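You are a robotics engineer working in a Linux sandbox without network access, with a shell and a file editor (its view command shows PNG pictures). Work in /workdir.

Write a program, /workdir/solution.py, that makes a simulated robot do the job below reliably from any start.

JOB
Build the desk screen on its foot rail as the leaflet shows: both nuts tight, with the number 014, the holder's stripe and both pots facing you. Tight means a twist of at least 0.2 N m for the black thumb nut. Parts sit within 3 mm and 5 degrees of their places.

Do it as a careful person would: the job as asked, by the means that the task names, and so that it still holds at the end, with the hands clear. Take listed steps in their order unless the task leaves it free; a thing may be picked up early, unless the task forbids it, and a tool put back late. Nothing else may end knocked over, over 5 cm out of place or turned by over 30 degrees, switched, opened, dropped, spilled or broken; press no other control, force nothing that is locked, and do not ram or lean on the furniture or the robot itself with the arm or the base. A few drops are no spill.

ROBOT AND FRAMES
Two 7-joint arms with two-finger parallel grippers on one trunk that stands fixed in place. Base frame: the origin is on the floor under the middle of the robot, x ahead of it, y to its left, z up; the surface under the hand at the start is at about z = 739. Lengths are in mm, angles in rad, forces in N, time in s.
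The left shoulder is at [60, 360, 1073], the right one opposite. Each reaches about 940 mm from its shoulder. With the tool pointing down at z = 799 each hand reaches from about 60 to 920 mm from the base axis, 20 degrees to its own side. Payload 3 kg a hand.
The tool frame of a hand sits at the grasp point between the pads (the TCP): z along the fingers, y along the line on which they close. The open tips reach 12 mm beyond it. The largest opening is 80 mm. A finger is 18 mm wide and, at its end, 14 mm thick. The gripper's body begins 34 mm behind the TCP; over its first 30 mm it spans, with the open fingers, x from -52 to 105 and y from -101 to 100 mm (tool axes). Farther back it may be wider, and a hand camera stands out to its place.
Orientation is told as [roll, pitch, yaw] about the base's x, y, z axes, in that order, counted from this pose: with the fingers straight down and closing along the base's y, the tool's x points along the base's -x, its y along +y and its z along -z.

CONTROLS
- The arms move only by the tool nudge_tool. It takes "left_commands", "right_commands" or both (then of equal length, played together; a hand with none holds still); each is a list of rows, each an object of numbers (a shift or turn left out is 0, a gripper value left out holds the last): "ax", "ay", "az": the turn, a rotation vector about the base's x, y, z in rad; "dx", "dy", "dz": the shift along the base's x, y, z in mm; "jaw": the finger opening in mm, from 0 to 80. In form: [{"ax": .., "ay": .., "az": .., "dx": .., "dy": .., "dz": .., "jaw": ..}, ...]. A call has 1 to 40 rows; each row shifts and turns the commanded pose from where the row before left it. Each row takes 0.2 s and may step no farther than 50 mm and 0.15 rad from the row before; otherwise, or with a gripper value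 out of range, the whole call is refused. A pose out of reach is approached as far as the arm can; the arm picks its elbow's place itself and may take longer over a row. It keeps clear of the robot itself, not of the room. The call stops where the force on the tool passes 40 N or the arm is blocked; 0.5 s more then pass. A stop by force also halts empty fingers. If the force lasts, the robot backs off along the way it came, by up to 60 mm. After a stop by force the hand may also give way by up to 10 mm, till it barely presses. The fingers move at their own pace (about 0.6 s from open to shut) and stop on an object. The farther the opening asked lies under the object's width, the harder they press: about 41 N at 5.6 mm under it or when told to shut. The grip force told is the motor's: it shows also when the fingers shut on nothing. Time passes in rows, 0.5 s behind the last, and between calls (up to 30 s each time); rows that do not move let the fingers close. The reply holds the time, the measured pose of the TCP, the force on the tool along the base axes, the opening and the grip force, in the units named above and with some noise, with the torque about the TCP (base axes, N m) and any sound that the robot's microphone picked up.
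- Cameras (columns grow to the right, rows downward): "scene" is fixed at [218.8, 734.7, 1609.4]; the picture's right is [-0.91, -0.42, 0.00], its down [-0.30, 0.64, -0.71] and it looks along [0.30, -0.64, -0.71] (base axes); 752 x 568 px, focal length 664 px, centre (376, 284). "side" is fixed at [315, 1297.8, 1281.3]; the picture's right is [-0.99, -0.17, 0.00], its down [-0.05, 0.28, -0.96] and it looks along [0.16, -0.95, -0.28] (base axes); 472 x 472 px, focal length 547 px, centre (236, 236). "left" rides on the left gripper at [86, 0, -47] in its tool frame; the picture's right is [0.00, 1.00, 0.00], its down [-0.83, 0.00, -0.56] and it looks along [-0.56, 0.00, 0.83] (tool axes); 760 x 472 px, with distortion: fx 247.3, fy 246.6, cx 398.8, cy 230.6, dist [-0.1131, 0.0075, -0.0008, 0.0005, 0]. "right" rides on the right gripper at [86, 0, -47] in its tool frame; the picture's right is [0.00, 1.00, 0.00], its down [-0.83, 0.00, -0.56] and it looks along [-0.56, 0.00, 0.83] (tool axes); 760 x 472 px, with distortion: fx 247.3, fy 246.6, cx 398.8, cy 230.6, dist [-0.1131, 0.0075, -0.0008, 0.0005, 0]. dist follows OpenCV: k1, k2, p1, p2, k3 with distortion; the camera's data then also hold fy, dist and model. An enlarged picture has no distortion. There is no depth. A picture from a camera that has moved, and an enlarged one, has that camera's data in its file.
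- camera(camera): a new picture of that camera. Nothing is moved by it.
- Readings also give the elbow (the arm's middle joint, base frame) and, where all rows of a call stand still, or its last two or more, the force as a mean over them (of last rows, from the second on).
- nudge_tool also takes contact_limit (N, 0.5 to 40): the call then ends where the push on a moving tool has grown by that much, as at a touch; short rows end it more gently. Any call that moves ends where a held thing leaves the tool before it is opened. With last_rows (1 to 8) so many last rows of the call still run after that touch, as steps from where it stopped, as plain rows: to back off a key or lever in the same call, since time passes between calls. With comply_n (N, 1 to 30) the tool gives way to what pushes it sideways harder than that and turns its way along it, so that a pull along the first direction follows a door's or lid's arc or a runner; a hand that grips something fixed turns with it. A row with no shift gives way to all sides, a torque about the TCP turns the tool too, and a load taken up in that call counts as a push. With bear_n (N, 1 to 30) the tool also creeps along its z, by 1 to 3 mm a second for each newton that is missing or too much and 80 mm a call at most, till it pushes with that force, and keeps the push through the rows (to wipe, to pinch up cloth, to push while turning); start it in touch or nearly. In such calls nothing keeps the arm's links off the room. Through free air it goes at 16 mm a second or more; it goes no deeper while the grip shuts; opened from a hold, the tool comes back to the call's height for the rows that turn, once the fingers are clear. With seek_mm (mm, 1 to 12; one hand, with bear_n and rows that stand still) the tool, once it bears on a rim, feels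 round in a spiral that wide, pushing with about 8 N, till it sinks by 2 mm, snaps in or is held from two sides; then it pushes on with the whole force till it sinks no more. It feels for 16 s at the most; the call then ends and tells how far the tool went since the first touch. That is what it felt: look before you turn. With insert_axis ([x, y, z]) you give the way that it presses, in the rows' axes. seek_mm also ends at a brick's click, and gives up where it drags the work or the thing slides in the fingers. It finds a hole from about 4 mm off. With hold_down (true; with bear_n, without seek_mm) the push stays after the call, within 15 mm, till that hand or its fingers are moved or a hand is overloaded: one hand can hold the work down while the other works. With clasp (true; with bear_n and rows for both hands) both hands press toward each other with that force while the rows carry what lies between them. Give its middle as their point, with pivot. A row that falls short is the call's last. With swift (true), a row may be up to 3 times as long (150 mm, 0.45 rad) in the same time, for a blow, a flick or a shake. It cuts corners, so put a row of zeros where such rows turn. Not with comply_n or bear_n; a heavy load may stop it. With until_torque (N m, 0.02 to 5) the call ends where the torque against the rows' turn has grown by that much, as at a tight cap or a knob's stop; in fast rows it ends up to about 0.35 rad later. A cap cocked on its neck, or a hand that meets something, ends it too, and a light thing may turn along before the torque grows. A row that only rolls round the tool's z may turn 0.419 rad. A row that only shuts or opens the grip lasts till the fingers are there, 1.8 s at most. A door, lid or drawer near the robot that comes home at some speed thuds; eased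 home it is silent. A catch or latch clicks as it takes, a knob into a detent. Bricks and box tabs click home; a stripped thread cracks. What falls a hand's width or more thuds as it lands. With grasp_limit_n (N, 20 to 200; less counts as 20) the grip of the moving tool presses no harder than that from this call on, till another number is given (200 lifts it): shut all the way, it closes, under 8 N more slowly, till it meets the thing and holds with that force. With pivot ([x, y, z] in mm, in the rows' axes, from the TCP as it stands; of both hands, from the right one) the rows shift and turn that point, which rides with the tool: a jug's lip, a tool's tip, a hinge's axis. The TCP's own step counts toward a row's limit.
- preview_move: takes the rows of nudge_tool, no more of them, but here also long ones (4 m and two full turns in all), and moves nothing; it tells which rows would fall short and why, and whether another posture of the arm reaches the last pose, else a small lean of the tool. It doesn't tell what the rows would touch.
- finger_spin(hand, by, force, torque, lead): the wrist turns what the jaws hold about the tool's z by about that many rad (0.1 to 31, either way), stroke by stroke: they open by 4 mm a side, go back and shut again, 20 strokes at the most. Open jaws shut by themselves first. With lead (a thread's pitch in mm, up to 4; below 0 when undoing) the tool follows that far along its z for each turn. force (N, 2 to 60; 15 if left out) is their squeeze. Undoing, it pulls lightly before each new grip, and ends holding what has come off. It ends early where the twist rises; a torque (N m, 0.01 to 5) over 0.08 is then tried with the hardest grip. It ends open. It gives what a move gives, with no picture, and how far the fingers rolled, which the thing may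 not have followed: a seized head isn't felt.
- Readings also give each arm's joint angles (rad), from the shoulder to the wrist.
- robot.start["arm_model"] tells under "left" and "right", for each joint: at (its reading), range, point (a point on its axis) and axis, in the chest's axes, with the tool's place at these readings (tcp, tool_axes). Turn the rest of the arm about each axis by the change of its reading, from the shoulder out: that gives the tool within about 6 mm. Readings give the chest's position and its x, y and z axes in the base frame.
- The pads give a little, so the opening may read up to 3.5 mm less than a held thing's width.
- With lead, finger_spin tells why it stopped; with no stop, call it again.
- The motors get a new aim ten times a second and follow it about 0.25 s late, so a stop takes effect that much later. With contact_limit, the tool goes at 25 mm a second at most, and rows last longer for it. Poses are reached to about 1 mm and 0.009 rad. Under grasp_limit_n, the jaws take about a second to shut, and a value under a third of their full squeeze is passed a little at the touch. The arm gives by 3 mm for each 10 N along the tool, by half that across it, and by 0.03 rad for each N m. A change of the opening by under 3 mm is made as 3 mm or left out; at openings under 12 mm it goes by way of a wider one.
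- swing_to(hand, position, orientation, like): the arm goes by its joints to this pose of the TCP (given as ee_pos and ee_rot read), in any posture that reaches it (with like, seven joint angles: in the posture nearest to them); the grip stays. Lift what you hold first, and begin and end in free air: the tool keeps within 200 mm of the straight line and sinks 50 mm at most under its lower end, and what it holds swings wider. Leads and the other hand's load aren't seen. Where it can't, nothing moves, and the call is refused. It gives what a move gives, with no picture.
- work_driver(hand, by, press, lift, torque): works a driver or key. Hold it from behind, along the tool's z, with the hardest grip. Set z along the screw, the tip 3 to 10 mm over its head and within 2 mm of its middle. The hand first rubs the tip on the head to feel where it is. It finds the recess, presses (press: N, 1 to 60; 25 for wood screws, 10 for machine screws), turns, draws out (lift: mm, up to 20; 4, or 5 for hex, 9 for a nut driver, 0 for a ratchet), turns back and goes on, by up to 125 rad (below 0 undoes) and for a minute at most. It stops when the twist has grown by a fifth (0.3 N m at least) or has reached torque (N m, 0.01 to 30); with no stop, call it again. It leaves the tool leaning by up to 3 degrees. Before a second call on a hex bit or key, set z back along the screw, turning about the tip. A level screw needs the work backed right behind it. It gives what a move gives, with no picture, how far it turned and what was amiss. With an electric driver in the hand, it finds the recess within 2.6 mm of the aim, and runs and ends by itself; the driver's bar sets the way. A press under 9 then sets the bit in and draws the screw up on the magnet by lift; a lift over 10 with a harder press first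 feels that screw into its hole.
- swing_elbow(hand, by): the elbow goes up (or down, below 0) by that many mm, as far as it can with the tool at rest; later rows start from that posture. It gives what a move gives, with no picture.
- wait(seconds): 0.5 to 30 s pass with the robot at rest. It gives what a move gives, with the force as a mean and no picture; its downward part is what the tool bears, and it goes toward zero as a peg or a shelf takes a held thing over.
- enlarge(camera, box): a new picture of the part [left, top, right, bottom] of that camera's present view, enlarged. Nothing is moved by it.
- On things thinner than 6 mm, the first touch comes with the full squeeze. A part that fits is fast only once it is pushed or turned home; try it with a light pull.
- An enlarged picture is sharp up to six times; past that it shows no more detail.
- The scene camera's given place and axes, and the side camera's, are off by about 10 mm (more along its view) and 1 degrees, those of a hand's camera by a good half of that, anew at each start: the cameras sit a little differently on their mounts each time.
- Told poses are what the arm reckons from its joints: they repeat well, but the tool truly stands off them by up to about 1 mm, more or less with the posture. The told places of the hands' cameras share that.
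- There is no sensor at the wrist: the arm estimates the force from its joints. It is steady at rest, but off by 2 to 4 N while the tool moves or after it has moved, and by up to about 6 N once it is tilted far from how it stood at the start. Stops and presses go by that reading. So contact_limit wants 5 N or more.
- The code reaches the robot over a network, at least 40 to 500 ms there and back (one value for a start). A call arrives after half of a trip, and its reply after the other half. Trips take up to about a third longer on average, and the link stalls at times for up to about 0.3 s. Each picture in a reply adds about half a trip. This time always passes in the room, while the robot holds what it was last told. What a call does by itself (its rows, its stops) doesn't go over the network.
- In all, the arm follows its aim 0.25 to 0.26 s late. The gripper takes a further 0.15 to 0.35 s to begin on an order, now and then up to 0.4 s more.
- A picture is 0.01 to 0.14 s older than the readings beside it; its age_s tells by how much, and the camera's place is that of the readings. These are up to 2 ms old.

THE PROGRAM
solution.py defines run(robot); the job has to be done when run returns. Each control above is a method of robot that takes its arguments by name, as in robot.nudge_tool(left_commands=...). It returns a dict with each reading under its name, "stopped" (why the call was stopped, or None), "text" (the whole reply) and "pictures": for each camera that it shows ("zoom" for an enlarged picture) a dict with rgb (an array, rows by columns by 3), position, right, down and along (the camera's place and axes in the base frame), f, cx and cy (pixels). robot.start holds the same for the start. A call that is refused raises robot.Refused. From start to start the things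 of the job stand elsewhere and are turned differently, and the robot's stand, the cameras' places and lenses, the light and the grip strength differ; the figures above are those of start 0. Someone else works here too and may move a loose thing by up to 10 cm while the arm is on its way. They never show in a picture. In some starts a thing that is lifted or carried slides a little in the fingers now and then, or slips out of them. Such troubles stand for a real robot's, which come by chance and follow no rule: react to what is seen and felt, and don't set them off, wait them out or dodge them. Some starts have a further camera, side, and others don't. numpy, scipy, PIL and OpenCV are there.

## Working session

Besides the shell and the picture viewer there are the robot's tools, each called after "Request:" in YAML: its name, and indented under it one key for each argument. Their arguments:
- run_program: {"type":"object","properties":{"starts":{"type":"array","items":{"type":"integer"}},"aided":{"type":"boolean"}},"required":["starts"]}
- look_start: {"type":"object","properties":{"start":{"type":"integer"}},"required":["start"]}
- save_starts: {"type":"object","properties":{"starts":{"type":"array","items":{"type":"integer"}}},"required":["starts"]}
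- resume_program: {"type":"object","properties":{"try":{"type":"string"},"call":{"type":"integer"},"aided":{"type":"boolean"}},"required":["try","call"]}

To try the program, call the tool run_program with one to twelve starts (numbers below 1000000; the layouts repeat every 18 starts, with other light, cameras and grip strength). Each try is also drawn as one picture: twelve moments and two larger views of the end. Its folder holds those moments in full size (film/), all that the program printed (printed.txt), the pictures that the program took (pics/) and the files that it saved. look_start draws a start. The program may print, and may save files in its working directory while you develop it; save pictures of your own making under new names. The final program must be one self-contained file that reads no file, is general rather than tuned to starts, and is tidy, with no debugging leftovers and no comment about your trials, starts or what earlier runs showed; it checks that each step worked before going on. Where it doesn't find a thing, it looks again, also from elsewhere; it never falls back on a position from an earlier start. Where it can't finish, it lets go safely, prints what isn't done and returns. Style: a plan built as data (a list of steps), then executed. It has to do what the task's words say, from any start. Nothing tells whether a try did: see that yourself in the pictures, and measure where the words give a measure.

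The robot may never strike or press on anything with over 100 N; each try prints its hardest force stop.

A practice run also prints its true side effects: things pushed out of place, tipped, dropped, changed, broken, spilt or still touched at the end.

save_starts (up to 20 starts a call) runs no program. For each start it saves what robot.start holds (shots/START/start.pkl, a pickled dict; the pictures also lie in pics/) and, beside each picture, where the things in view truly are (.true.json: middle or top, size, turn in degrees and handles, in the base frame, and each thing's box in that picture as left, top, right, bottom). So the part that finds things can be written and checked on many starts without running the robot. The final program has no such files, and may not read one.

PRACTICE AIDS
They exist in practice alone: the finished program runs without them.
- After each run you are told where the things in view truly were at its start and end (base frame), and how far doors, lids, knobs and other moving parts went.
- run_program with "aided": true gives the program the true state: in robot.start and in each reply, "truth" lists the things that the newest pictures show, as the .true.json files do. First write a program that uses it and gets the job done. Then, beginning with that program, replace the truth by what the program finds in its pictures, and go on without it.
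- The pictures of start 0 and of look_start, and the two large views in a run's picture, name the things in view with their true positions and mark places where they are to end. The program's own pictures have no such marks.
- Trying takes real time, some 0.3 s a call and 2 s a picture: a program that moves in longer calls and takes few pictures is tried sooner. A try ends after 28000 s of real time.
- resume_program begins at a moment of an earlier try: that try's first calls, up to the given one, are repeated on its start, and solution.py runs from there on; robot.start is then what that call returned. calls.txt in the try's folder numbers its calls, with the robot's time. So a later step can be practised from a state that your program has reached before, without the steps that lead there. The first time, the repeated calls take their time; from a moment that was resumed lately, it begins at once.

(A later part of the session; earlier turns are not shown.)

```bash
cd /workdir; cat dev/src/00_head.py dev/src/10_geometry.py dev/src/20_shape.py dev/src/25_parts.py
```

```text
"""Builds the desk screen on its foot rail as the leaflet shows."""
import itertools
from dataclasses import dataclass, field

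import cv2
import numpy as np
from scipy import ndimage
from scipy.spatial.transform import Rotation
# ---------------------------------------------------------------- poses and boxes

X, Y, Z = np.eye(3)


def unit(v):
    v = np.asarray(v, float)
    return v / (np.linalg.norm(v, axis=-1, keepdims=True) + 1e-12)


def pose(p=(0, 0, 0), R=None):
    """A 4 x 4 pose from a place and a rotation matrix."""
    T = np.eye(4)
    T[:3, 3] = p
    if R is not None:
        T[:3, :3] = R
    return T


def turn(rotvec):
    return cv2.Rodrigues(np.asarray(rotvec, float))[0]


def rotvec(R):
    return Rotation.from_matrix(R).as_rotvec()


def inverse(T):
    return pose(-T[:3, :3].T @ T[:3, 3], T[:3, :3].T)


def apply(T, points):
    return np.asarray(points, float) @ T[:3, :3].T + T[:3, 3]


def shifted(T, step):
    """The pose moved by a step in base axes."""
    return pose(step) @ T


def twisted(T, about, by):
    """The pose turned by a rotation vector (base axes) round a point."""
    return pose(about, turn(by)) @ pose(-np.asarray(about, float)) @ T


def frame(z, y):
    """The rotation with that z axis and its y axis as near as can be to y."""
    z = unit(z)
    x = unit(np.cross(y, z))
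    return np.column_stack([x, np.cross(z, x), z])


def between(A, B, share):
    w = rotvec(B[:3, :3] @ A[:3, :3].T)
    return pose(A[:3, 3] + share * (B[:3, 3] - A[:3, 3]), turn(share * w) @ A[:3, :3])


def apart(A, B):
    """Distance and angle between two poses."""
    cosine = (np.trace(A[:3, :3].T @ B[:3, :3]) - 1) / 2
    return np.linalg.norm(A[:3, 3] - B[:3, 3]), np.arccos(np.clip(cosine, -1, 1))


class Boxes:
    """Oriented boxes: middles (n, 3), axes as columns (n, 3, 3) and half sizes (n, 3)."""

    def __init__(self, middle=(), axes=(), half=()):
        self.middle = np.reshape(middle, (-1, 3)).astype(float)
        self.axes = np.reshape(axes, (-1, 3, 3)).astype(float)
        self.half = np.reshape(half, (-1, 3)).astype(float)

    @staticmethod
    def spanning(corners):
        """Upright boxes from pairs of opposite corners."""
        corners = np.reshape(corners, (-1, 2, 3))
        return Boxes(corners.mean(1), [np.eye(3)] * len(corners), np.ptp(corners, axis=1) / 2)

    @staticmethod
    def join(many):
        many = list(many) + [Boxes()]
        return Boxes(*(np.concatenate([getattr(b, key) for b in many]) for key in ("middle", "axes", "half")))

    def __len__(self):
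        return len(self.middle)

    def __getitem__(self, which):
        return Boxes(self.middle[which], self.axes[which], self.half[which])

    def at(self, T):
        return Boxes(apply(T, self.middle), T[:3, :3] @ self.axes, self.half)

    def grown(self, by):
        return Boxes(self.middle, self.axes, np.maximum(self.half + by, 0.01))

    def corners(self):
        signs = np.array(list(itertools.product((-1, 1), repeat=3)))
        return self.middle[:, None] + np.einsum("bij,bkj->bki", self.axes, signs * self.half[:, None])

    def contain(self, points):
        """For each point and box, whether the point is inside."""
        local = np.einsum("pbi,bij->pbj", points[:, None] - self.middle, self.axes)
        return (np.abs(local) <= self.half).all(-1)

    def crossing(self, eye, points):
        """Where the rays from the eye (0) to the points (1) enter and leave each box."""
        start = np.einsum("bi,bij->bj", eye - self.middle, self.axes)
        way = np.einsum("pi,bij->pbj", points - eye, self.axes) + 1e-9
        a, b = (-self.half - start) / way, (self.half - start) / way
        return np.minimum(a, b).max(-1), np.maximum(a, b).min(-1)

    def hide(self, eye, points):
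        """Which points are hidden from the eye."""
        if not len(self) or not len(points):
            return np.zeros(len(points), bool)
        enter, leave = self.crossing(eye, points)
        return ((enter < leave) & (enter < 1) & (leave > 0)).any(1)

    def gaps(self, other, far=60.0):
        """For each box the gap to the nearest of the other boxes, by separating axes (at most far)."""
        result = np.full(len(self), far)
        if not len(self) or not len(other):
            return result
        offset = self.middle[:, None] - other.middle
        outside = np.abs(np.einsum("abi,bij->abj", offset, other.axes)) - other.half
        rough = np.linalg.norm(np.maximum(outside, 0), axis=-1) - np.linalg.norm(self.half, axis=1)[:, None]
        i, j = np.nonzero(rough < far)
        A, B = self.axes[i].transpose(0, 2, 1), other.axes[j].transpose(0, 2, 1)
        mixed = np.cross(A[:, :, None], B[:, None]).reshape(-1, 9, 3)
        tests = unit(np.concatenate([A, B, mixed], 1))
        gap = np.abs(tests @ offset[i, j][:, :, None])[..., 0]
        gap -= (np.abs(tests @ self.axes[i]) * self.half[i][:, None]).sum(-1)
        gap -= (np.abs(tests @ other.axes[j]) * other.half[j][:, None]).sum(-1)
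        gap[np.linalg.norm(tests, axis=-1) < 0.5] = -1e9
        np.minimum.at(result, i, gap.max(1, initial=-1e9))
        return result
# ---------------------------------------------------------------- shapes

COLOURS = GREY, BLACK, BLUE, GREEN, ORANGE, WOOD, WHITE = range(7)


class Shape:
    """A solid of blocks and rods less some cuts, with samples of its edges and of its coloured faces.

    An edge sample is a row: point, direction, the normals of its two faces, the radius of its rounding.
    A face sample is a row: point, normal, colour, the weight it has in a match.
    """

    STEP = 1.25

    def __init__(self, size, blocks=(), cuts=(), rods=(), marks=()):
        """blocks: (corner, corner, rounding, colour); cuts: (corner, corner); rods along z: (x, y, z0, z1,
        radius, colour); marks on a face: (outline, normal, colour). All lengths are multiplied by size."""
        blocks = [(*size * np.array(b[:2], float), *b[2:]) for b in blocks]
        cuts = size * np.array(cuts, float)
        rods = [(*size * np.array(rod[:5], float), rod[5]) for rod in rods]
        marks = [(size * outline, normal, colour) for outline, normal, colour in marks]
        spans = [b[:2] for b in blocks] + [((x - r, y - r, z0), (x + r, y + r, z1)) for x, y, z0, z1, r, _ in rods]
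        self.boxes = Boxes.spanning(spans)
        self.cuts = Boxes.spanning(cuts)
        self.opaque = self.boxes.grown(-0.5)
        self.opaque.half[len(blocks):, :2] *= 0.72
        self.hull = Boxes.spanning([self.boxes.corners().min((0, 1)), self.boxes.corners().max((0, 1))])
        self.middle = self.boxes.middle[0]
        edges = [self._box_edges(box, b[2]) for box, b in zip(self.boxes, blocks)]
        edges += [self._box_edges(box, 0.0) for box in self.cuts]
        edges += [self._rod_edges(*rod[:5]) for rod in rods]
        edges += [self.line(a, b, n, n) for outline, n, _ in marks for a, b in zip(outline, np.roll(outline, 1, 0))]
        self.edges = np.concatenate(edges)
        colours = [b[3] for b in blocks] + [rod[5] for rod in rods]
        faces = [self._box_faces(box, colour, marks) for box, colour in zip(self.opaque.grown(0.5), colours)]
        faces += [[np.r_[np.mean(outline, 0), normal, colour, 4]] for outline, normal, colour in marks]
        self.faces = np.concatenate(faces)

    @classmethod
    def line(cls, a, b, n1, n2, radius=0.0, trim=0.0):
        a, b = np.asarray(a, float), np.asarray(b, float)
        length = np.linalg.norm(b - a)
        count = max(1, round((length - 2 * trim) / cls.STEP))
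        share = (trim + (np.arange(count) + 0.5) / count * (length - 2 * trim)) / length
        return np.c_[a + share[:, None] * (b - a), np.tile(np.r_[unit(b - a), n1, n2, radius], (count, 1))]

    def filled(self, points):
        return self.boxes.contain(points).any(1) & ~self.cuts.contain(points).any(1)

    def _box_edges(self, box, rounding):
        """The stretches of a box's edges that are edges of the whole solid."""
        middle, half, rows = box.middle[0], box.half[0], []
        radii = np.broadcast_to(rounding, 3)
        for k, a, b in itertools.product(range(3), (-1, 1), (-1, 1)):
            along, u, v = np.roll(np.eye(3), -k, 0)
            at = middle + (a * u + b * v) * half
            samples = self.line(at - along * half, at + along * half, a * u, b * v, radii[k], radii.max())
            ways = np.array([u + v, u - v, -u + v, -u - v])
            full = np.array([self.filled(samples[:, :3] + 0.2 * way) for way in ways]).T
            convex, concave = full.sum(1) == 1, full.sum(1) == 3
            out = np.where(convex[:, None], -ways[full.argmax(1)], ways[full.argmin(1)])
            samples[:, 6:9], samples[:, 9:12] = out * u, out * v
            samples[concave, 12] = 0
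            rows.append(samples[convex | concave])
        return np.concatenate(rows)

    def _rod_edges(self, x, y, z0, z1, radius):
        rows = [self.line((x + a * radius, y + b * radius, z0), (x + a * radius, y + b * radius, z1),
                          a * X, b * Y, -radius, 1.0) for a in (-1, 1) for b in (-1, 1)]
        angles = np.linspace(0, 2 * np.pi, max(16, round(2 * np.pi * radius / self.STEP)), endpoint=False)
        for z, end in ((z0, -Z), (z1, Z)):
            for out in np.c_[np.cos(angles), np.sin(angles), 0 * angles]:
                rows.append([np.r_[(x, y, z) + radius * out, np.cross(Z, out), out, end, 0.0]])
        return np.concatenate(rows)

    def _box_faces(self, box, colour, marks):
        middle, half, rows = box.middle[0], box.half[0], []
        counts = np.clip(np.round(half / 7), 1, 14).astype(int)
        for k, side in itertools.product(range(3), (-1, 1)):
            grid = [[side] if i == k else ((np.arange(n) + 0.5) / n * 2 - 1) for i, n in enumerate(counts)]
            points = middle + np.array(list(itertools.product(*grid))) * half
            normal = side * np.eye(3)[k]
            bare = ~self.cuts.grown(1.5).contain(points).any(1) & ~self.filled(points + 2 * half.min() * normal)
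            for outline, _, _ in marks:
                bare &= ~Boxes.spanning([np.min(outline, 0), np.max(outline, 0)]).grown(1.5).contain(points)[:, 0]
            rows += [np.r_[p, normal, colour, 1 if colour != BLACK else 2] for p in points[bare]]
        return np.reshape(rows, (-1, 8))

    def hides(self, eye, points):
        """Which points (in the shape's frame) it hides from the eye; its cuts let the sight through."""
        enter, leave = self.opaque.crossing(eye, points)
        leave = np.minimum(leave, 1)
        blocked = (enter < leave) & (leave > 0)
        if len(self.cuts):
            opens, closes = self.cuts.grown(0.6).crossing(eye, points)
            blocked &= ~((opens[:, None] <= enter[..., None]) & (closes[:, None] >= leave[..., None])).any(-1)
        return blocked.any(1)

    def outline(self, eye, edges):
        """Where the edge samples show from the eye, how blurred they are, and which of them can be seen."""
        point, along, n1, n2, radius = edges[:, :3], edges[:, 3:6], edges[:, 6:9], edges[:, 9:12], edges[:, 12:]
        round_rod, radius = radius[:, 0] < 0, np.abs(radius)
        axis = point - radius * (n1 + n2)
        sight = unit(eye - axis)
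        f1, f2 = (sight * n1).sum(1), (sight * n2).sum(1)
        rim = (f1 > 0) != (f2 > 0)
        out = unit(np.cross(along, sight))
        out *= np.sign((out * (n1 + n2)).sum(1))[:, None]
        shown = axis + radius * np.where(rim[:, None], out, unit(n1 + n2))
        seen = (rim | ((f1 > 0) & (f2 > 0) & ~round_rod)) & (np.abs((sight * along).sum(1)) < 0.97)
        seen &= rim | (radius[:, 0] < 2)
        seen[seen] = ~self.hides(eye, shown[seen])
        return shown, np.where(rim, 0.0, 0.6 * radius[:, 0]), seen


class Wire:
    """Bare lines that are always in sight."""

    def __init__(self, lines):
        self.edges = np.concatenate([Shape.line(a, b, X, X, trim=0.5) for a, b in lines])
        self.middle = np.zeros(3)

    @staticmethod
    def outline(eye, edges):
        return edges[:, :3], np.zeros(len(edges)), np.ones(len(edges), bool)
# ---------------------------------------------------------------- the parts, in mm at the usual size
# A part's x runs along the screen to the robot's right, its y away from the robot, its z up from its underside.

RAIL_TOP, SPIGOT_X, SPIGOT_TOP = 15.8, 205.5, 56.0
POST_TOP, STUD_TOP, PANEL_TOP, POCKET_RAIL_TOP, TOP_RAIL_TOP = 222.3, 248.0, 95.2, 30.0, 14.0
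POCKET_X, POCKET_TOP, PEG_X, SLOT_FLOOR = 100.2, 22.1, 38.1, 6.0
TILES = {"tile 0": (-40.2, 17.8), "tile 1": (-2.0, 12.8), "tile 4": (38.2, 19.8)}  # the slot's x, half the width
POTS = {"caddy": (-POCKET_X, 38.0, ORANGE), "cup": (POCKET_X, 75.0, GREEN)}
SIDES = (-1, 1)


def ring(x, z, radius):
    angles = np.linspace(0, 2 * np.pi, 12, endpoint=False)
    return np.c_[x + radius * np.cos(angles), radius * np.sin(angles), np.full(12, z)]


def shapes_at(size):
    """The shape of each kind of part, for a kit of that relative size."""
    def pot(top, colour):
        return dict(blocks=[((-28, -22, 0), (28, 22, top), (1, 1, 4.7), colour),
                            ((-10, 22, top - 4), (10, 30, top), 0, colour),
                            ((-10, 27.1, top - 20), (10, 30, top - 4), 0, colour)],
                    cuts=[((-25.3, -19.3, 3), (25.3, 19.3, top))])

    stripe = np.array([(-55.5, -11.9, 5.6), (55.5, -11.9, 5.6), (55.5, -11.9, 14.5), (-55.5, -11.9, 14.5)])
    plans = {
        "foot rail": dict(blocks=[((-223.6, -16.1, 0), (223.6, 16.1, RAIL_TOP), 1.6, GREY)]
                          + [((k * SPIGOT_X - 5.85, -5.85, RAIL_TOP), (k * SPIGOT_X + 5.85, 5.85, SPIGOT_TOP), 1.5, BLACK)
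                             for k in SIDES]
                          + [((k * 223.6, -11.9, 0), (k * 245.5, 11.9, 2.5), 0, GREY) for k in SIDES]),
        "post": dict(blocks=[((-16, -12, 0), (16, 12, POST_TOP), 1, GREY)],
                     cuts=[((k * 9.1, -6.4, 0), (k * 16, 6.4, POST_TOP)) for k in SIDES],
                     rods=[(0, 0, POST_TOP, STUD_TOP, 2.8, GREY)]),
        "panel": dict(blocks=[((-195.6, -6.05, 0), (195.6, 6.05, PANEL_TOP), 1, WOOD)]),
        "pocket rail": dict(blocks=[((-195.6, -6, 0), (195.6, 6, POCKET_RAIL_TOP), 1.1, GREY)]
                            + [((k * POCKET_X - 13.4, -17.1, 2), (k * POCKET_X + 13.4, -6, POCKET_TOP), 0.5, BLACK)
                               for k in SIDES],
                            cuts=[((k * POCKET_X - 10.4, -14, 4), (k * POCKET_X + 10.4, -9, POCKET_TOP)) for k in SIDES]),
        "top rail": dict(blocks=[((-223.5, -13.1, 0), (223.5, 13.1, TOP_RAIL_TOP), 0, GREY)],
                         marks=[(ring(k * x, TOP_RAIL_TOP, r), Z, BLACK) for k in SIDES
                                for x, r in ((SPIGOT_X, 3.9), (PEG_X, 2.8))]),
        "nut": dict(rods=[(0, 0, 0, 16, 13.5, BLACK)], marks=[(ring(0, 16, 3.35), Z, BLACK)]),
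        "holder": dict(blocks=[((-66, -11.9, 0), (66, 11.9, 21), 1.3, BLUE)],
                       cuts=[((x - half - 0.6, -3.4 / size, SLOT_FLOOR), (x + half + 0.6, 3.4 / size, 21))
                             for x, half in TILES.values()],
                       rods=[(k * PEG_X, 0, -6, 0, 2.4, BLUE) for k in SIDES], marks=[(stripe, -Y, WHITE)]),
        **{name: dict(blocks=[((-half, -3 / size, 0), (half, 3 / size, 52), 0.7, BLUE)])
           for name, (_, half) in TILES.items()},
        **{name: pot(top, colour) for name, (_, top, colour) in POTS.items()},
    }
    return {kind: Shape(size, **plan) for kind, plan in plans.items()}


@dataclass(eq=False)
class Part:
    name: str
    kind: str
    shape: Shape
    pose: np.ndarray = None
    fixed: bool = False  # built into the screen

    @property
    def boxes(self):
        return self.shape.boxes.at(self.pose)

    @property
    def middle(self):
        return apply(self.pose, self.shape.middle)
```

```bash
cd /workdir; cat dev/src/30_fit.py dev/src/40_arm.py
```

```text
# ---------------------------------------------------------------- pictures and edge fitting

class View:
    """An undistorted picture with the pose of its camera (columns: right, down, along) in the base frame."""

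    def __init__(self, picture, camera, tool=None, screens=None):
        self.rgb = np.ascontiguousarray(picture["rgb"])
        self.smooth = cv2.GaussianBlur(self.rgb.astype(np.float32), (0, 0), 0.8)
        self.f, self.centre = picture["f"], np.array([picture["cx"], picture["cy"]]) - 0.5
        self.size = np.array(self.rgb.shape[1::-1])
        self.camera, self.eye, self.tool = camera, camera[:3, 3], tool
        self.screens = Boxes() if screens is None else screens

    def project(self, points):
        """Pixels and depths of points in the base frame."""
        local = (points - self.eye) @ self.camera[:3, :3]
        depth = local[..., 2]
        return self.f * local[..., :2] / np.maximum(depth, 1)[..., None] + self.centre, depth

    def rays(self, pixels):
        local = (pixels - self.centre) / self.f
        return unit(np.concatenate([local, np.ones_like(local[..., :1])], -1) @ self.camera[:3, :3].T)

    def shows(self, pixels, depth, margin=2):
        return (depth > 20) & ((pixels > margin) & (pixels < self.size - 1 - margin)).all(-1)


class EdgeSearch:
    """The steps in a picture that lie across a shape's edges, out to some reach (mm) on both sides."""

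    SPAN = 12

    def __init__(self, shape, T, view, reach, others):
        eye = apply(inverse(T), view.eye)
        pixels, depth = view.project(apply(T, shape.edges[:, :3]))
        inside = np.nonzero(view.shows(pixels, depth))[0]
        stride = max(1, round(3 * np.median(depth[inside]) / view.f), len(inside) // 900) if len(inside) else 1
        edges = shape.edges[inside[::stride]]
        points, blur, seen = shape.outline(eye, edges)
        points = apply(T, points)
        seen[seen] = ~Boxes.join([others, view.screens]).hide(view.eye, points[seen])
        self.points, self.blur, self.rows = points[seen], blur[seen], inside[::stride][seen]
        along = edges[seen, 3:6] @ T[:3, :3].T
        self.across = unit(np.cross(along, self.points - view.eye))
        pixels, _ = view.project(self.points)
        tangent = unit(view.project(self.points + 0.1 * along)[0] - pixels)
        normal = tangent[:, ::-1] * (1, -1)
        gain = ((view.project(self.points + 0.1 * self.across)[0] - pixels) * normal).sum(1) / 0.1
        self.pixel = 1 / np.abs(gain)
        self.offset = self.strength = np.zeros((0, 1))
        if len(pixels):
            self._find_steps(view, pixels, tangent, normal * np.sign(gain)[:, None], reach)

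    def _find_steps(self, view, pixels, tangent, normal, reach):
        pitch = np.maximum(0.7, reach / self.pixel / (self.SPAN - 2))[:, None]
        places = np.arange(-self.SPAN, self.SPAN + 1) * pitch
        grid = pixels[:, None] + places[..., None] * normal[:, None]
        profile = sum(cv2.remap(view.smooth, (grid + k * tangent[:, None]).astype(np.float32), None,
                                cv2.INTER_LINEAR, borderMode=cv2.BORDER_REPLICATE) for k in (-2.4, -0.8, 0.8, 2.4)) / 4
        light = (profile[:, 2:] + profile[:, :-2]).mean(-1) / 2
        step = np.linalg.norm(profile[:, 2:] - profile[:, :-2], axis=-1) / (light + 25)
        before, here, after = step[:, :-2], step[:, 1:-1], step[:, 2:]
        peak = (here >= before) & (here > after)
        fine = np.where(peak, 0.5 * (after - before) / (2 * here - before - after + 1e-9), 0)
        self.offset = (places[:, 2:-2] + fine * pitch) * self.pixel[:, None]
        self.strength = np.where(peak, here ** 2 / (here ** 2 + 0.045 ** 2) * (0.6 + 0.4 * np.minimum(here / 0.3, 1)), 0)


def edge_targets(search, moved, spread):
    """For samples moved by that much: how far they should go on, how surely, and how well they match."""
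    variance = spread ** 2 + search.blur ** 2 + (0.6 * search.pixel) ** 2
    miss = search.offset - moved[:, None]
    like = search.strength * np.exp(-0.5 * miss ** 2 / variance[:, None])
    match = like.sum(1)
    return (like * miss).sum(1) / (match + 1e-9), match / (match + 0.12) / variance, np.minimum(match, 1)


@dataclass
class Fit:
    pose: np.ndarray
    support: float = 0.0      # the share of the edges in sight that the pictures show
    samples: int = 0
    doubt: np.ndarray = None  # covariance of the shift and the turn, in the shape's own axes


def fit_pose(shape, T, views, reach, leeway=None, others=None, start=None):
    """Lays a shape's edges on those in the pictures, from the pose start (or T) on.

    leeway: how far it may shift (mm) and turn (rad) from T along and about its own axes.
    """
    leeway = np.array([30, 30, 30, 0.3, 0.3, 0.3] if leeway is None else leeway, float)
    stiffness = np.diag(1 / leeway ** 2)
    now, others = (T if start is None else start), (Boxes() if others is None else others)
    for last in (False, False, False, True):
        searches = [EdgeSearch(shape, now, view, reach, others) for view in views]
        searches = [s for s in searches if len(s.points)]
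        if not searches:
            return Fit(now, doubt=np.diag(leeway ** 2))
        found = searches[0]
        for key in ("points", "across", "blur", "pixel", "offset", "strength"):
            setattr(found, key, np.concatenate([getattr(s, key) for s in searches]))
        across = found.across @ now[:3, :3]
        slope = np.c_[across, np.cross(apply(inverse(now), found.points) - shape.middle, across)]
        gone = inverse(T) @ now
        gone = np.r_[apply(gone, shape.middle) - shape.middle, rotvec(gone[:3, :3])]
        change = np.zeros(6)
        for spread in np.geomspace(reach / 2, max(0.15, reach / 6), 10):
            miss, weight, match = edge_targets(found, slope @ change, spread)
            normal = (slope.T * weight) @ slope / 8 + stiffness
            change += np.linalg.solve(normal, slope.T @ (weight * miss) / 8 - stiffness @ (gone + change))
        now = now @ pose(shape.middle + change[:3], turn(change[3:])) @ pose(-shape.middle)
        if not last:
            reach = max(0.9, reach / 2.2, min(reach, np.abs(slope @ change).max()))
    match = edge_targets(found, slope @ change, 0.3)[2]
    return Fit(now, float(match.mean()), len(match), np.linalg.inv(normal))
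# ---------------------------------------------------------------- the arms

DOWN = np.diag([-1.0, 1.0, -1.0])  # the tool's axes at zero roll, pitch and yaw
OPEN = 80.0


def pointing(yaw, pitch=0.0):
    return turn(yaw * Z) @ turn(pitch * Y) @ DOWN


def hand_boxes(opening):
    """The gripper in its tool frame: six boxes of the fingers, then its body, its plug, its camera and its flange."""
    fingers = [((-half, k * (opening / 2 + inner), z0), (half, k * (opening / 2 + outer), z1)) for k in SIDES
               for half, inner, outer, z0, z1 in ((9, 0, 14.5, -6, 12), (9.5, 6, 20.5, -14, -6), (10.5, 11, 26, -34, -14))]
    return Boxes.spanning(fingers + [((-31, -102, -100), (31, 102, -34)), ((-53, -17, -80), (-31, 17, -34)),
                                     ((31, -18, -85), (108, 18, -36)), ((-48, -62, -160), (48, 62, -100))])


def finger_lines(opening):
    """The edges of both fingers that the hand's camera sees."""
    lines = np.array([((8.3, 8.2, 10.0), (8.2, 0, 9.95)), ((8.6, 9.3, 8.6), (8.65, 9.3, -5.65)),
                      ((8.9, 7.9, -6.0), (-8.7, 8.1, -5.7)), ((-8.7, 8.1, -5.7), (-8.8, 0, -5.4)),
                      ((-8.8, 0, -5.4), (-9.05, 0, 0.6)), ((8.8, 14.1, 8.75), (8.9, 14.15, -5.65)),
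                      ((9.2, 15.0, -5.7), (9.5, 24.6, -20.75)), ((8.9, 7.9, -6.0), (9.5, 17.4, -21.75)),
                      ((9.1, 15.9, -22.45), (9.1, 12.5, -22.5)), ((10.3, 11.7, -22.55), (10.1, 11.35, -28.2)),
                      ((9.9, 25.25, -21.15), (9.9, 25.35, -30.25))]) + opening / 2 * Y
    return Wire(np.concatenate([lines, lines * (1, -1, 1)]))


class Chain:
    """An arm's kinematics, for many postures at once."""

    def __init__(self, model, chest, tool):
        self.rest, self.limits = np.array(model["at"]), np.array(model["range"])
        self.points, self.axes, self.tool = np.array(model["point"]) + chest, unit(model["axis"]), tool
        self.skew = np.cross(np.eye(3), self.axes[:, None])
        self.shoulder = self.points[0]

    def forward(self, joints):
        """The tool's poses, and the points and axes of the joints."""
        count = len(joints)
        R, p = np.tile(np.eye(3), (count, 1, 1)), np.zeros((count, 3))
        change = (joints - self.rest)[..., None, None]
        turns = np.eye(3) + np.sin(change) * self.skew + (1 - np.cos(change)) * (self.skew @ self.skew)
        points, axes = np.zeros((2, count, 7, 3))
        for k in range(7):
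            points[:, k], axes[:, k] = R @ self.points[k] + p, R @ self.axes[k]
            R = R @ turns[:, k]
            p = points[:, k] - R @ self.points[k]
        tools = np.tile(np.eye(4), (count, 1, 1))
        tools[:, :3, :3], tools[:, :3, 3] = R, p
        return tools @ self.tool, points, axes

    def solve(self, goals, joints, rounds, easy=None):
        """Postures for the goals, by least motion from the given ones or drawn toward the posture easy.

        Also tells how much room each has (rad) to the joints' limits and to a straight arm; below 0 it fails.
        """
        for remaining in range(rounds, -1, -1):
            tools, points, axes = self.forward(joints)
            error = np.c_[(goals[:, :3, 3] - tools[:, :3, 3]) / 300,
                          rotvec(goals[:, :3, :3] @ tools[:, :3, :3].transpose(0, 2, 1))]
            if remaining:
                J = np.concatenate([np.cross(axes, tools[:, None, :3, 3] - points) / 300, axes], 2).transpose(0, 2, 1)
                pull = np.zeros_like(joints)
                if easy is not None and remaining > 4:
                    tight = joints - np.clip(joints, self.limits[:, 0] + 0.6, self.limits[:, 1] - 0.6)
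                    pull = 0.25 * (easy - joints) * (1, 0.3, 1, 0, 0.5, 0, 0) - 0.8 * tight
                rest = error[..., None] - J @ pull[..., None]
                step = pull + (J.transpose(0, 2, 1) @ np.linalg.solve(J @ J.transpose(0, 2, 1) + 2e-3 * np.eye(6), rest))[..., 0]
                step /= np.maximum(1, np.abs(step).max(1, keepdims=True) / 0.5)
                joints = np.clip(joints + step, *self.limits.T)
        room = np.minimum(joints - self.limits[:, 0], self.limits[:, 1] - joints).min(1)
        room = np.minimum(room, joints[:, 3] - 0.55)
        return joints, np.where(np.linalg.norm(error, axis=1) < 0.012, room, -1.0)

    def link_boxes(self, joints):
        """The wrist, the forearm and the upper arm, for each posture."""
        tools, points, axes = self.forward(joints)
        flange = tools[:, :3, 3] - 207 * tools[:, :3, 2]
        ends = np.stack([flange, points[:, 5], points[:, 3], points[:, 1]], 1)
        along = unit(np.diff(ends, axis=1))
        side = unit(np.cross(along, np.stack([tools[:, :3, 2], axes[:, 3], axes[:, 3]], 1)))
        half = np.zeros(along.shape) + [(50, 65, 70), (55, 75, 75), (65, 75, 75)]
        half[..., 0] += np.linalg.norm(np.diff(ends, axis=1), axis=-1) / 2
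        return Boxes((ends[:, 1:] + ends[:, :-1]) / 2, np.stack([along, side, np.cross(along, side)], -1), half)


def steps_along(start, path, stride, swing):
    """Poses from start through the path's corners, at most stride (mm) and swing (rad) apart."""
    poses = []
    for a, b in zip([start, *path], path):
        distance, angle = apart(a, b)
        count = max(1, int(np.ceil(max(distance / stride, angle / swing))))
        poses += [between(a, b, (k + 1) / count) for k in range(count)]
    return poses


class Hand:
    """One arm with its gripper and its camera."""

    def __init__(self, robot, name):
        self.robot, self.name = robot, name
        self.side = 1 if name == "left" else -1
        self.read(robot.start)
        self.aim, self.jaw = self.pose, OPEN
        self.chain = Chain(robot.start["arm_model"][name], robot.start["chest position"], self.pose)
        self.lens = robot.start["pictures"][name]
        self.told_mount = self.mount = inverse(self.pose) @ self.told_camera(self.lens)
        self.load = self.grasp = None  # the part that it holds, and the tool's pose in that part's frame

    def read(self, reply):
        def reading(key):
            return np.array(reply[f"{self.name}_{key}"], float)
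        self.pose = pose(reading("ee_pos"), Rotation.from_euler("xyz", reading("ee_rot")).as_matrix() @ DOWN)
        self.joints, self.width = reading("joint angles"), float(reading("gripper_width"))
        self.force, self.torque = reading("ft_force"), reading("torque")
        self.stopped, self.text = reply["stopped"], reply["text"]

    def rows(self, poses):
        rows = []
        for a, b in zip([self.aim, *poses], poses):
            step = np.r_[b[:3, 3] - a[:3, 3], rotvec(b[:3, :3] @ a[:3, :3].T)]
            rows.append(dict(zip(("dx", "dy", "dz", "ax", "ay", "az"), step.tolist())))
        return rows

    def play(self, poses, jaw=None, **options):
        """Plays one row for each pose. False if it was stopped."""
        for first in range(0, len(poses), 40):
            rows = self.rows(poses[first:first + 40])
            if jaw is not None:
                rows[0]["jaw"] = self.jaw = float(np.clip(jaw, 0, OPEN))
            self.read(self.robot.nudge_tool(**{f"{self.name}_commands": rows}, **options))
            self.aim = poses[first:first + 40][-1]
            gives_way = "bear_n" in options or "comply_n" in options
            distance, angle = apart(self.pose, self.aim)
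            if not (self.stopped or gives_way) and (distance > 12 or angle > 0.08):
                self.stopped = "fell short"
            if self.stopped or gives_way:
                self.aim = self.pose
            if self.stopped:
                return False
        return True

    def move(self, *path, stride=48.0, swing=0.145, **options):
        return self.play(steps_along(self.aim, path, stride, swing), **options)

    def set_jaw(self, opening, **options):
        return self.play([self.aim], jaw=opening, **options)

    def use(self, control, **arguments):
        """Calls one of the controls that move the arm by themselves."""
        self.read(getattr(self.robot, control)(hand=self.name, **arguments))
        self.aim = self.pose

    @staticmethod
    def told_camera(picture):
        left, _, right = np.linalg.svd(np.column_stack([picture[key] for key in ("right", "down", "along")]))
        return pose(picture["position"], left @ right)

    def pixels(self, points, tool):
        """Where points show in the camera's whole picture when the tool is there."""
        local = apply(inverse(tool @ self.mount), points)
        flat = local[:, :2] / np.maximum(local[:, 2:], 0.3 * np.linalg.norm(local, axis=1, keepdims=True))
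        r2 = (flat ** 2).sum(1, keepdims=True)
        k1, k2 = self.lens["dist"][:2]
        return flat * (1 + k1 * r2 + k2 * r2 ** 2) * self.lens["f"] + (self.lens["cx"], self.lens["cy"])

    def snap(self, box):
        picture = self.robot.enlarge(camera=self.name, box=[int(v) for v in box])["pictures"]["zoom"]
        self.pose = self.told_camera(picture) @ inverse(self.told_mount)
        own = hand_boxes(self.width)[:8].grown(1.0).at(self.pose)
        return View(picture, self.pose @ self.mount, self.pose, own)

    def look(self, points):
        """An enlarged view that takes in the points."""
        size = np.array(self.lens["rgb"].shape[1::-1])
        pixels = np.clip(self.pixels(points, self.pose), 0, size)
        extent = size * np.clip((np.ptp(pixels, axis=0) / size).max(), 1 / 6, 0.7)
        corner = np.clip((pixels.min(0) + pixels.max(0) - extent) / 2, 0, size - extent)
        return self.snap(np.r_[corner, corner + extent])

    def calibrate(self):
        """Finds how the camera truly sits on the hand, from the open fingers in its view."""
        fingers = finger_lines(OPEN)
        ends = apply(self.pose, fingers.edges[:, :3])
        views = [self.look(np.concatenate([half + 12 * way for way in (X, -X, Y, -Y)])) for half in np.split(ends, 2)]
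        for view in views:
            view.screens = Boxes()
        tool, shifts = self.pose, itertools.product(np.arange(-10.5, 11, 3.5), repeat=3)
        fits = [fit_pose(fingers, tool, views, 2.5, (8, 8, 8, 0.001, 0.001, 0.001), start=shifted(tool, shift))
                for shift in shifts if np.linalg.norm(shift) < 14]
        fits = [fit_pose(fingers, tool, views, 1.5, (8, 8, 8, 0.02, 0.01, 0.02), start=fit.pose)
                for fit in sorted(fits, key=lambda fit: -fit.support)[:8]]
        best = max(fits, key=lambda fit: fit.support)
        if best.support > 0.7:
            self.mount = inverse(best.pose) @ tool @ self.mount
        return best.support > 0.7


def move_together(goals):
    """Moves both hands straight to their goals at once."""
    count = max(len(steps_along(hand.aim, [goal], 48, 0.145)) for hand, goal in goals.items())
    commands = {f"{hand.name}_commands":
                hand.rows([between(hand.aim, goal, min(1, (k + 1) / count)) for k in range(count + 1)])
                for hand, goal in goals.items()}
    reply = next(iter(goals)).robot.nudge_tool(**commands)
    for hand, goal in goals.items():
        hand.read(reply)
        hand.aim = hand.pose if hand.stopped else goal
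```

```bash
cd /workdir; cat dev/lib.py dev/x_survey.py dev/x_common.py; cat dev/mont.py
```

```text
import glob, json, os, sys, time, pickle
_src=''.join(open(f).read()+'\n\n' for f in sorted(glob.glob('/workdir/dev/src/*.py')))
open('/workdir/tmp/_all.py','w').write(_src)
exec(compile(_src,'/workdir/tmp/_all.py','exec'))
from mont import mont
np.set_printoptions(precision=2,suppress=True,linewidth=170)
def loadpic(f):
    d=json.load(open(f[:-4]+'.json')); d={k:(np.array(v) if isinstance(v,list) else v) for k,v in d.items()}
    d['rgb']=cv2.imread(f)[...,::-1].copy(); return d
def told(d):
    A=np.column_stack([d['right'],d['down'],d['along']]); u,_,vt=np.linalg.svd(A); return pose(d['position'],u@vt)
def draw(view, items, gain=1.5, others=None, zoom=1):
    im=np.clip(view.rgb[...,::-1]*float(gain),0,255).astype(np.uint8).copy()
    if zoom!=1: im=cv2.resize(im,None,fx=zoom,fy=zoom,interpolation=cv2.INTER_CUBIC)
    for k,(shape,T) in enumerate(items):
        p,_,seen=shape.outline(apply(inverse(T),view.eye),shape.edges)
        P=apply(T,p[seen])
        if others is not None: P=P[~others.hide(view.eye,P)]
        px,d=view.project(P); ok=view.shows(px,d)
        col=[(0,0,255),(255,0,255),(255,255,0),(0,255,0),(255,80,0)][k%5]
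        for u,v in (px[ok]+0.5)*zoom-0.5: cv2.circle(im,(int(u*16),int(v*16)),8,col,-1,cv2.LINE_AA,4)
    return im
import pickle, time
def run(robot):
    L,R=hands=[Hand(robot,n) for n in ('left','right')]
    z=1160; q=np.pi/2
    move_together({h:pose((*h.pose[:2,3],z),DOWN) for h in hands})
    views=[]
    for i,(a,b) in enumerate([((480,60,0),(480,-480,0)),((480,270,0),(480,-270,0)),((480,480,0),(480,-60,0)),
                 ((640,500,-q),(620,-30,q)),((660,260,-q),(660,-260,q)),((620,30,-q),(640,-500,q))]):
        G={h:pose((*g[:2],z),pointing(g[2])) for h,g in ((L,a),(R,b))}
        move_together(G)
        for h in hands:
            if apart(h.pose,G[h])[0]>2: print('short',i,h.name,apart(h.pose,G[h]))
            if i==0:
                t=time.time(); ok=h.calibrate(); d=h.mount@inverse(h.told_mount); print(h.name,ok,np.round(d[:3,3],1),np.round(rotvec(d[:3,:3]),4))
            views.append(h.snap([185,35,615,302]))
    for v in views: v.smooth=None
    pickle.dump(dict(views=[dict(rgb=cv2.imencode('.png',v.rgb)[1],f=v.f,centre=v.centre,camera=v.camera,tool=v.tool) for v in views],mounts=[h.mount for h in hands],told=[h.told_mount for h in hands]),open('survey.pkl','wb'))
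import pickle, time, os
np.set_printoptions(precision=2,suppress=True,linewidth=200)
def at(x,y,z,yaw): return pose([x,y,z],turn([0,0,np.radians(yaw)]))
SH=shapes_at(1.0)
def from_truth(kind,x,y,z,yaw): return Part(kind,kind,SH[kind],at(x,y,z,yaw)@pose(-SH[kind].hull.middle[0]))
def world4():
    P=dict(foot=Part('foot','foot rail',SH['foot rail'],at(590.5,-75.8,746,-97.07)),
      post1=from_truth('post',587,-538,870,-87),post2=from_truth('post',442,-432,870,161),
      panel1=from_truth('panel',600,225,801.5,-10),panel2=from_truth('panel',612,294,801.5,-10),
      pocket=from_truth('pocket rail',515,-35,761,-107),top=from_truth('top rail',397,-99,753,-97),
      holder=from_truth('holder',325,-150,764,-99),t0=from_truth('tile 0',357,83,776,-104),t1=from_truth('tile 1',342,25,776,-104),t4=from_truth('tile 4',372,147,776,-104),
      nut1=from_truth('nut',678,-340,754,0),nut2=from_truth('nut',735,-252,754,0),cup=from_truth('cup',316,-464,783.5,-46),caddy=from_truth('caddy',785,-410,765,-131))
    return P
def delta(A,B):
    D=inverse(A)@B; return np.r_[D[:3,3],rotvec(D[:3,:3])*1000]
_n=[0]
def overlay(views,parts,tag):
    for v in views:
        im=np.clip(v.rgb[...,::-1]*1.4,0,255).astype(np.uint8).copy()
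        for k,p in enumerate(parts):
            q,_,seen=p.shape.outline(apply(inverse(p.pose),v.eye),p.shape.edges); Q=apply(p.pose,q[seen]); Q=Q[~v.screens.hide(v.eye,Q)]
            px,d=v.project(Q)
            for u,w in px[v.shows(px,d)]: cv2.circle(im,(int(u*16),int(w*16)),8,[(0,0,255),(255,0,255),(255,255,0)][k%3],-1,cv2.LINE_AA,4)
        cv2.imwrite('o%02d_%s.jpg'%(_n[0],tag),im); _n[0]+=1
def refit(P,part,views,reach=4,leeway=(5,5,1,.003,.003,.05),tag=None):
    others=Boxes.join([p.shape.opaque.at(p.pose) for p in P.values() if p is not part])
    f=fit_pose(part.shape,part.pose,views,reach,leeway,others)
    print('  fit',part.name,'sup %.2f'%f.support,f.samples,delta(part.pose,f.pose),'sd',np.sqrt(np.diag(f.doubt))*[1,1,1,1e3,1e3,1e3])
    part.pose=f.pose
    if tag: overlay(views,[part],tag)
    return f
def grip_pose(p,yaw=0.,pitch=0.): return pose(p,pointing(yaw,pitch))
def box_pts(T,lo,hi): return apply(T,Boxes.spanning([lo,hi]).corners()[0])
def up(T,z): T=T.copy(); T[2,3]=z; return T
def say(h,tag): print(tag,h.name,'stop',h.stopped and h.stopped[:16],'F',h.force,'M',h.torque,'w',h.width,'p',h.pose[:3,3])
def still(h,n=1): h.play([h.aim]*n)
def yaw_of(T): return rotvec(frame(Z,T[:3,1]*[1,1,0]))[2]
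def nearest(cands,yaw): return min(cands,key=lambda c:abs((yaw_of(c)-yaw+np.pi)%(2*np.pi)-np.pi))
FLIP=pose(R=turn(np.pi*Z))
def travel(h,T,z=1100,jaw=None):
    a,b=yaw_of(h.aim),yaw_of(T); path=[up(h.aim,max(z,h.aim[2,3]))]
    if abs(a-b)>2.5: path.append(pose((h.aim[:3,3]+T[:3,3])/2*[1,1,0]+[0,0,z],pointing((a+b)/2)))
    ok=h.move(*path,up(T,max(z,T[2,3])),T,jaw=jaw); still(h)
    d=apart(h.pose,T)
    if not ok or d[0]>4 or d[1]>0.015: print('TRAVEL',h.stopped,d,h.joints); assert ok
def pick(P,h,part,g,opening,z=1100,back=70,lift=60,**kw):
    travel(h,part.pose@g@pose((0,0,-back)),z,opening)
    v=h.look(part.shape.hull.grown(10).at(part.pose).corners()[0])
    refit(P,part,[v],reach=3,leeway=(3,3,.5,.005,.003,.03),tag='pre')
    T=part.pose@g; assert h.move(T@pose((0,0,-30))) and h.move(T,stride=10),h.text; h.set_jaw(0,**kw); say(h,'grip '+part.name)
    D=delta(g,inverse(part.pose)@h.pose); g=g@pose((D[0],0,D[2]),turn([0,D[4]/1000,0]))
    h.move(shifted(h.aim,lift*Z),stride=15)
    return g
def insert(h,part,g,goal,engage,off=(0,0,0),limit=7,seek=4):
    aim=goal@pose(off)
    h.move(shifted(aim@g,(engage+4)*Z),stride=10); still(h); print(' hover',delta(goal,h.pose@inverse(g)))
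    h.move(shifted(aim@g,max(engage-8,-3)*Z),stride=2,contact_limit=limit); say(h,' down'); print(' off',delta(goal,h.pose@inverse(g)))
    if h.stopped and delta(goal,h.pose@inverse(g))[2]>2.5:
        h.play([h.aim]*2,bear_n=8,seek_mm=seek,insert_axis=[0,0,-1]); print(' SEEK',h.stopped,h.text[h.text.index('right_elbow'):][40:300].replace('\n',' ')); print(' off',delta(goal,h.pose@inverse(g)))
    if delta(goal,h.pose@inverse(g))[2]>1:
        h.move(shifted(h.aim,(-3-delta(goal,h.aim@inverse(g))[2])*Z),stride=5,contact_limit=14); say(h,' home'); print(' off',delta(goal,h.pose@inverse(g)))
    part.pose=goal
def stare(h,p,yaw,dist=150,z=1100):
    T=pose(R=pointing(yaw)); d=T[:3,:3]@unit([-0.3,0,1]); T[:3,3]=p-dist*d-T[:3,:3]@h.mount[:3,3]
    travel(h,T,min(z,T[2,3]+60),80); return h.look(p+30*np.r_[np.eye(3),-np.eye(3)])

def resume(robot,start,state):
    now=robot.start; robot_start=pickle.load(open(f'/workdir/shots/{start}/start.pkl','rb'))
    class Proxy:
        def __getattr__(s,k): return robot_start if k=='start' else getattr(robot,k)
    hands=[Hand(Proxy(),n) for n in ('left','right')]
    poses,base,mounts=pickle.load(open(state,'rb')); P=world4()
    for k in poses: P[k].pose=poses[k]
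    for h,m in zip(hands,mounts): h.read(now); h.aim=h.pose; h.mount=m
    return hands,P,base
def save(P,base,hands,name='state.pkl'): pickle.dump(({k:p.pose for k,p in P.items()},base,[h.mount for h in hands]),open(name,'wb'))
def long(P,base,h,name,level,gz,yaw,engage,off,opening=40,lift=60,yaw2=None,sym=True,seek=4):
    part=P[name]; g=inverse(part.pose)@nearest([part.pose@F@grip_pose((0,0,gz)) for F in (np.eye(4),FLIP)],yaw)
    g=pick(P,h,part,g,opening,lift=lift,z=1130)
    goal=base@pose((0,0,level))
    if sym: goal=nearest([goal@F@g for F in (np.eye(4),FLIP)],yaw if yaw2 is None else yaw2)@inverse(g)
    travel(h,shifted(goal@g,(engage+12)*Z),1130)
    insert(h,part,g,goal,engage,off,seek=seek); h.set_jaw(opening); h.move(up(h.aim,1120))
import cv2, numpy as np, sys
def mont(ims, cols, out, scale=1.0, gain=1.0, labels=None):
    ims=[cv2.imread(i) if isinstance(i,str) else i for i in ims]
    ims=[cv2.cvtColor(i,cv2.COLOR_GRAY2BGR) if i.ndim==2 else i for i in ims]
    ims=[cv2.resize(i,None,fx=scale,fy=scale,interpolation=cv2.INTER_AREA if scale<1 else cv2.INTER_CUBIC) for i in ims]
    h=max(i.shape[0] for i in ims); w=max(i.shape[1] for i in ims)
    rows=(len(ims)+cols-1)//cols
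    M=np.zeros((rows*h,cols*w,3),np.uint8)
    for k,i in enumerate(ims):
        y,x=k//cols*h,k%cols*w
        M[y:y+i.shape[0],x:x+i.shape[1]]=np.clip(i.astype(np.float32)*gain,0,255)
        if labels: cv2.putText(M,str(labels[k]),(x+4,y+16),0,0.5,(0,255,255),1)
    cv2.imwrite(out,M)
if __name__=='__main__':
    import os
    mont(sys.argv[5:],int(sys.argv[2]),sys.argv[1],float(sys.argv[3]),float(sys.argv[4]),[os.path.basename(f)[:-4] for f in sys.argv[5:]])
```

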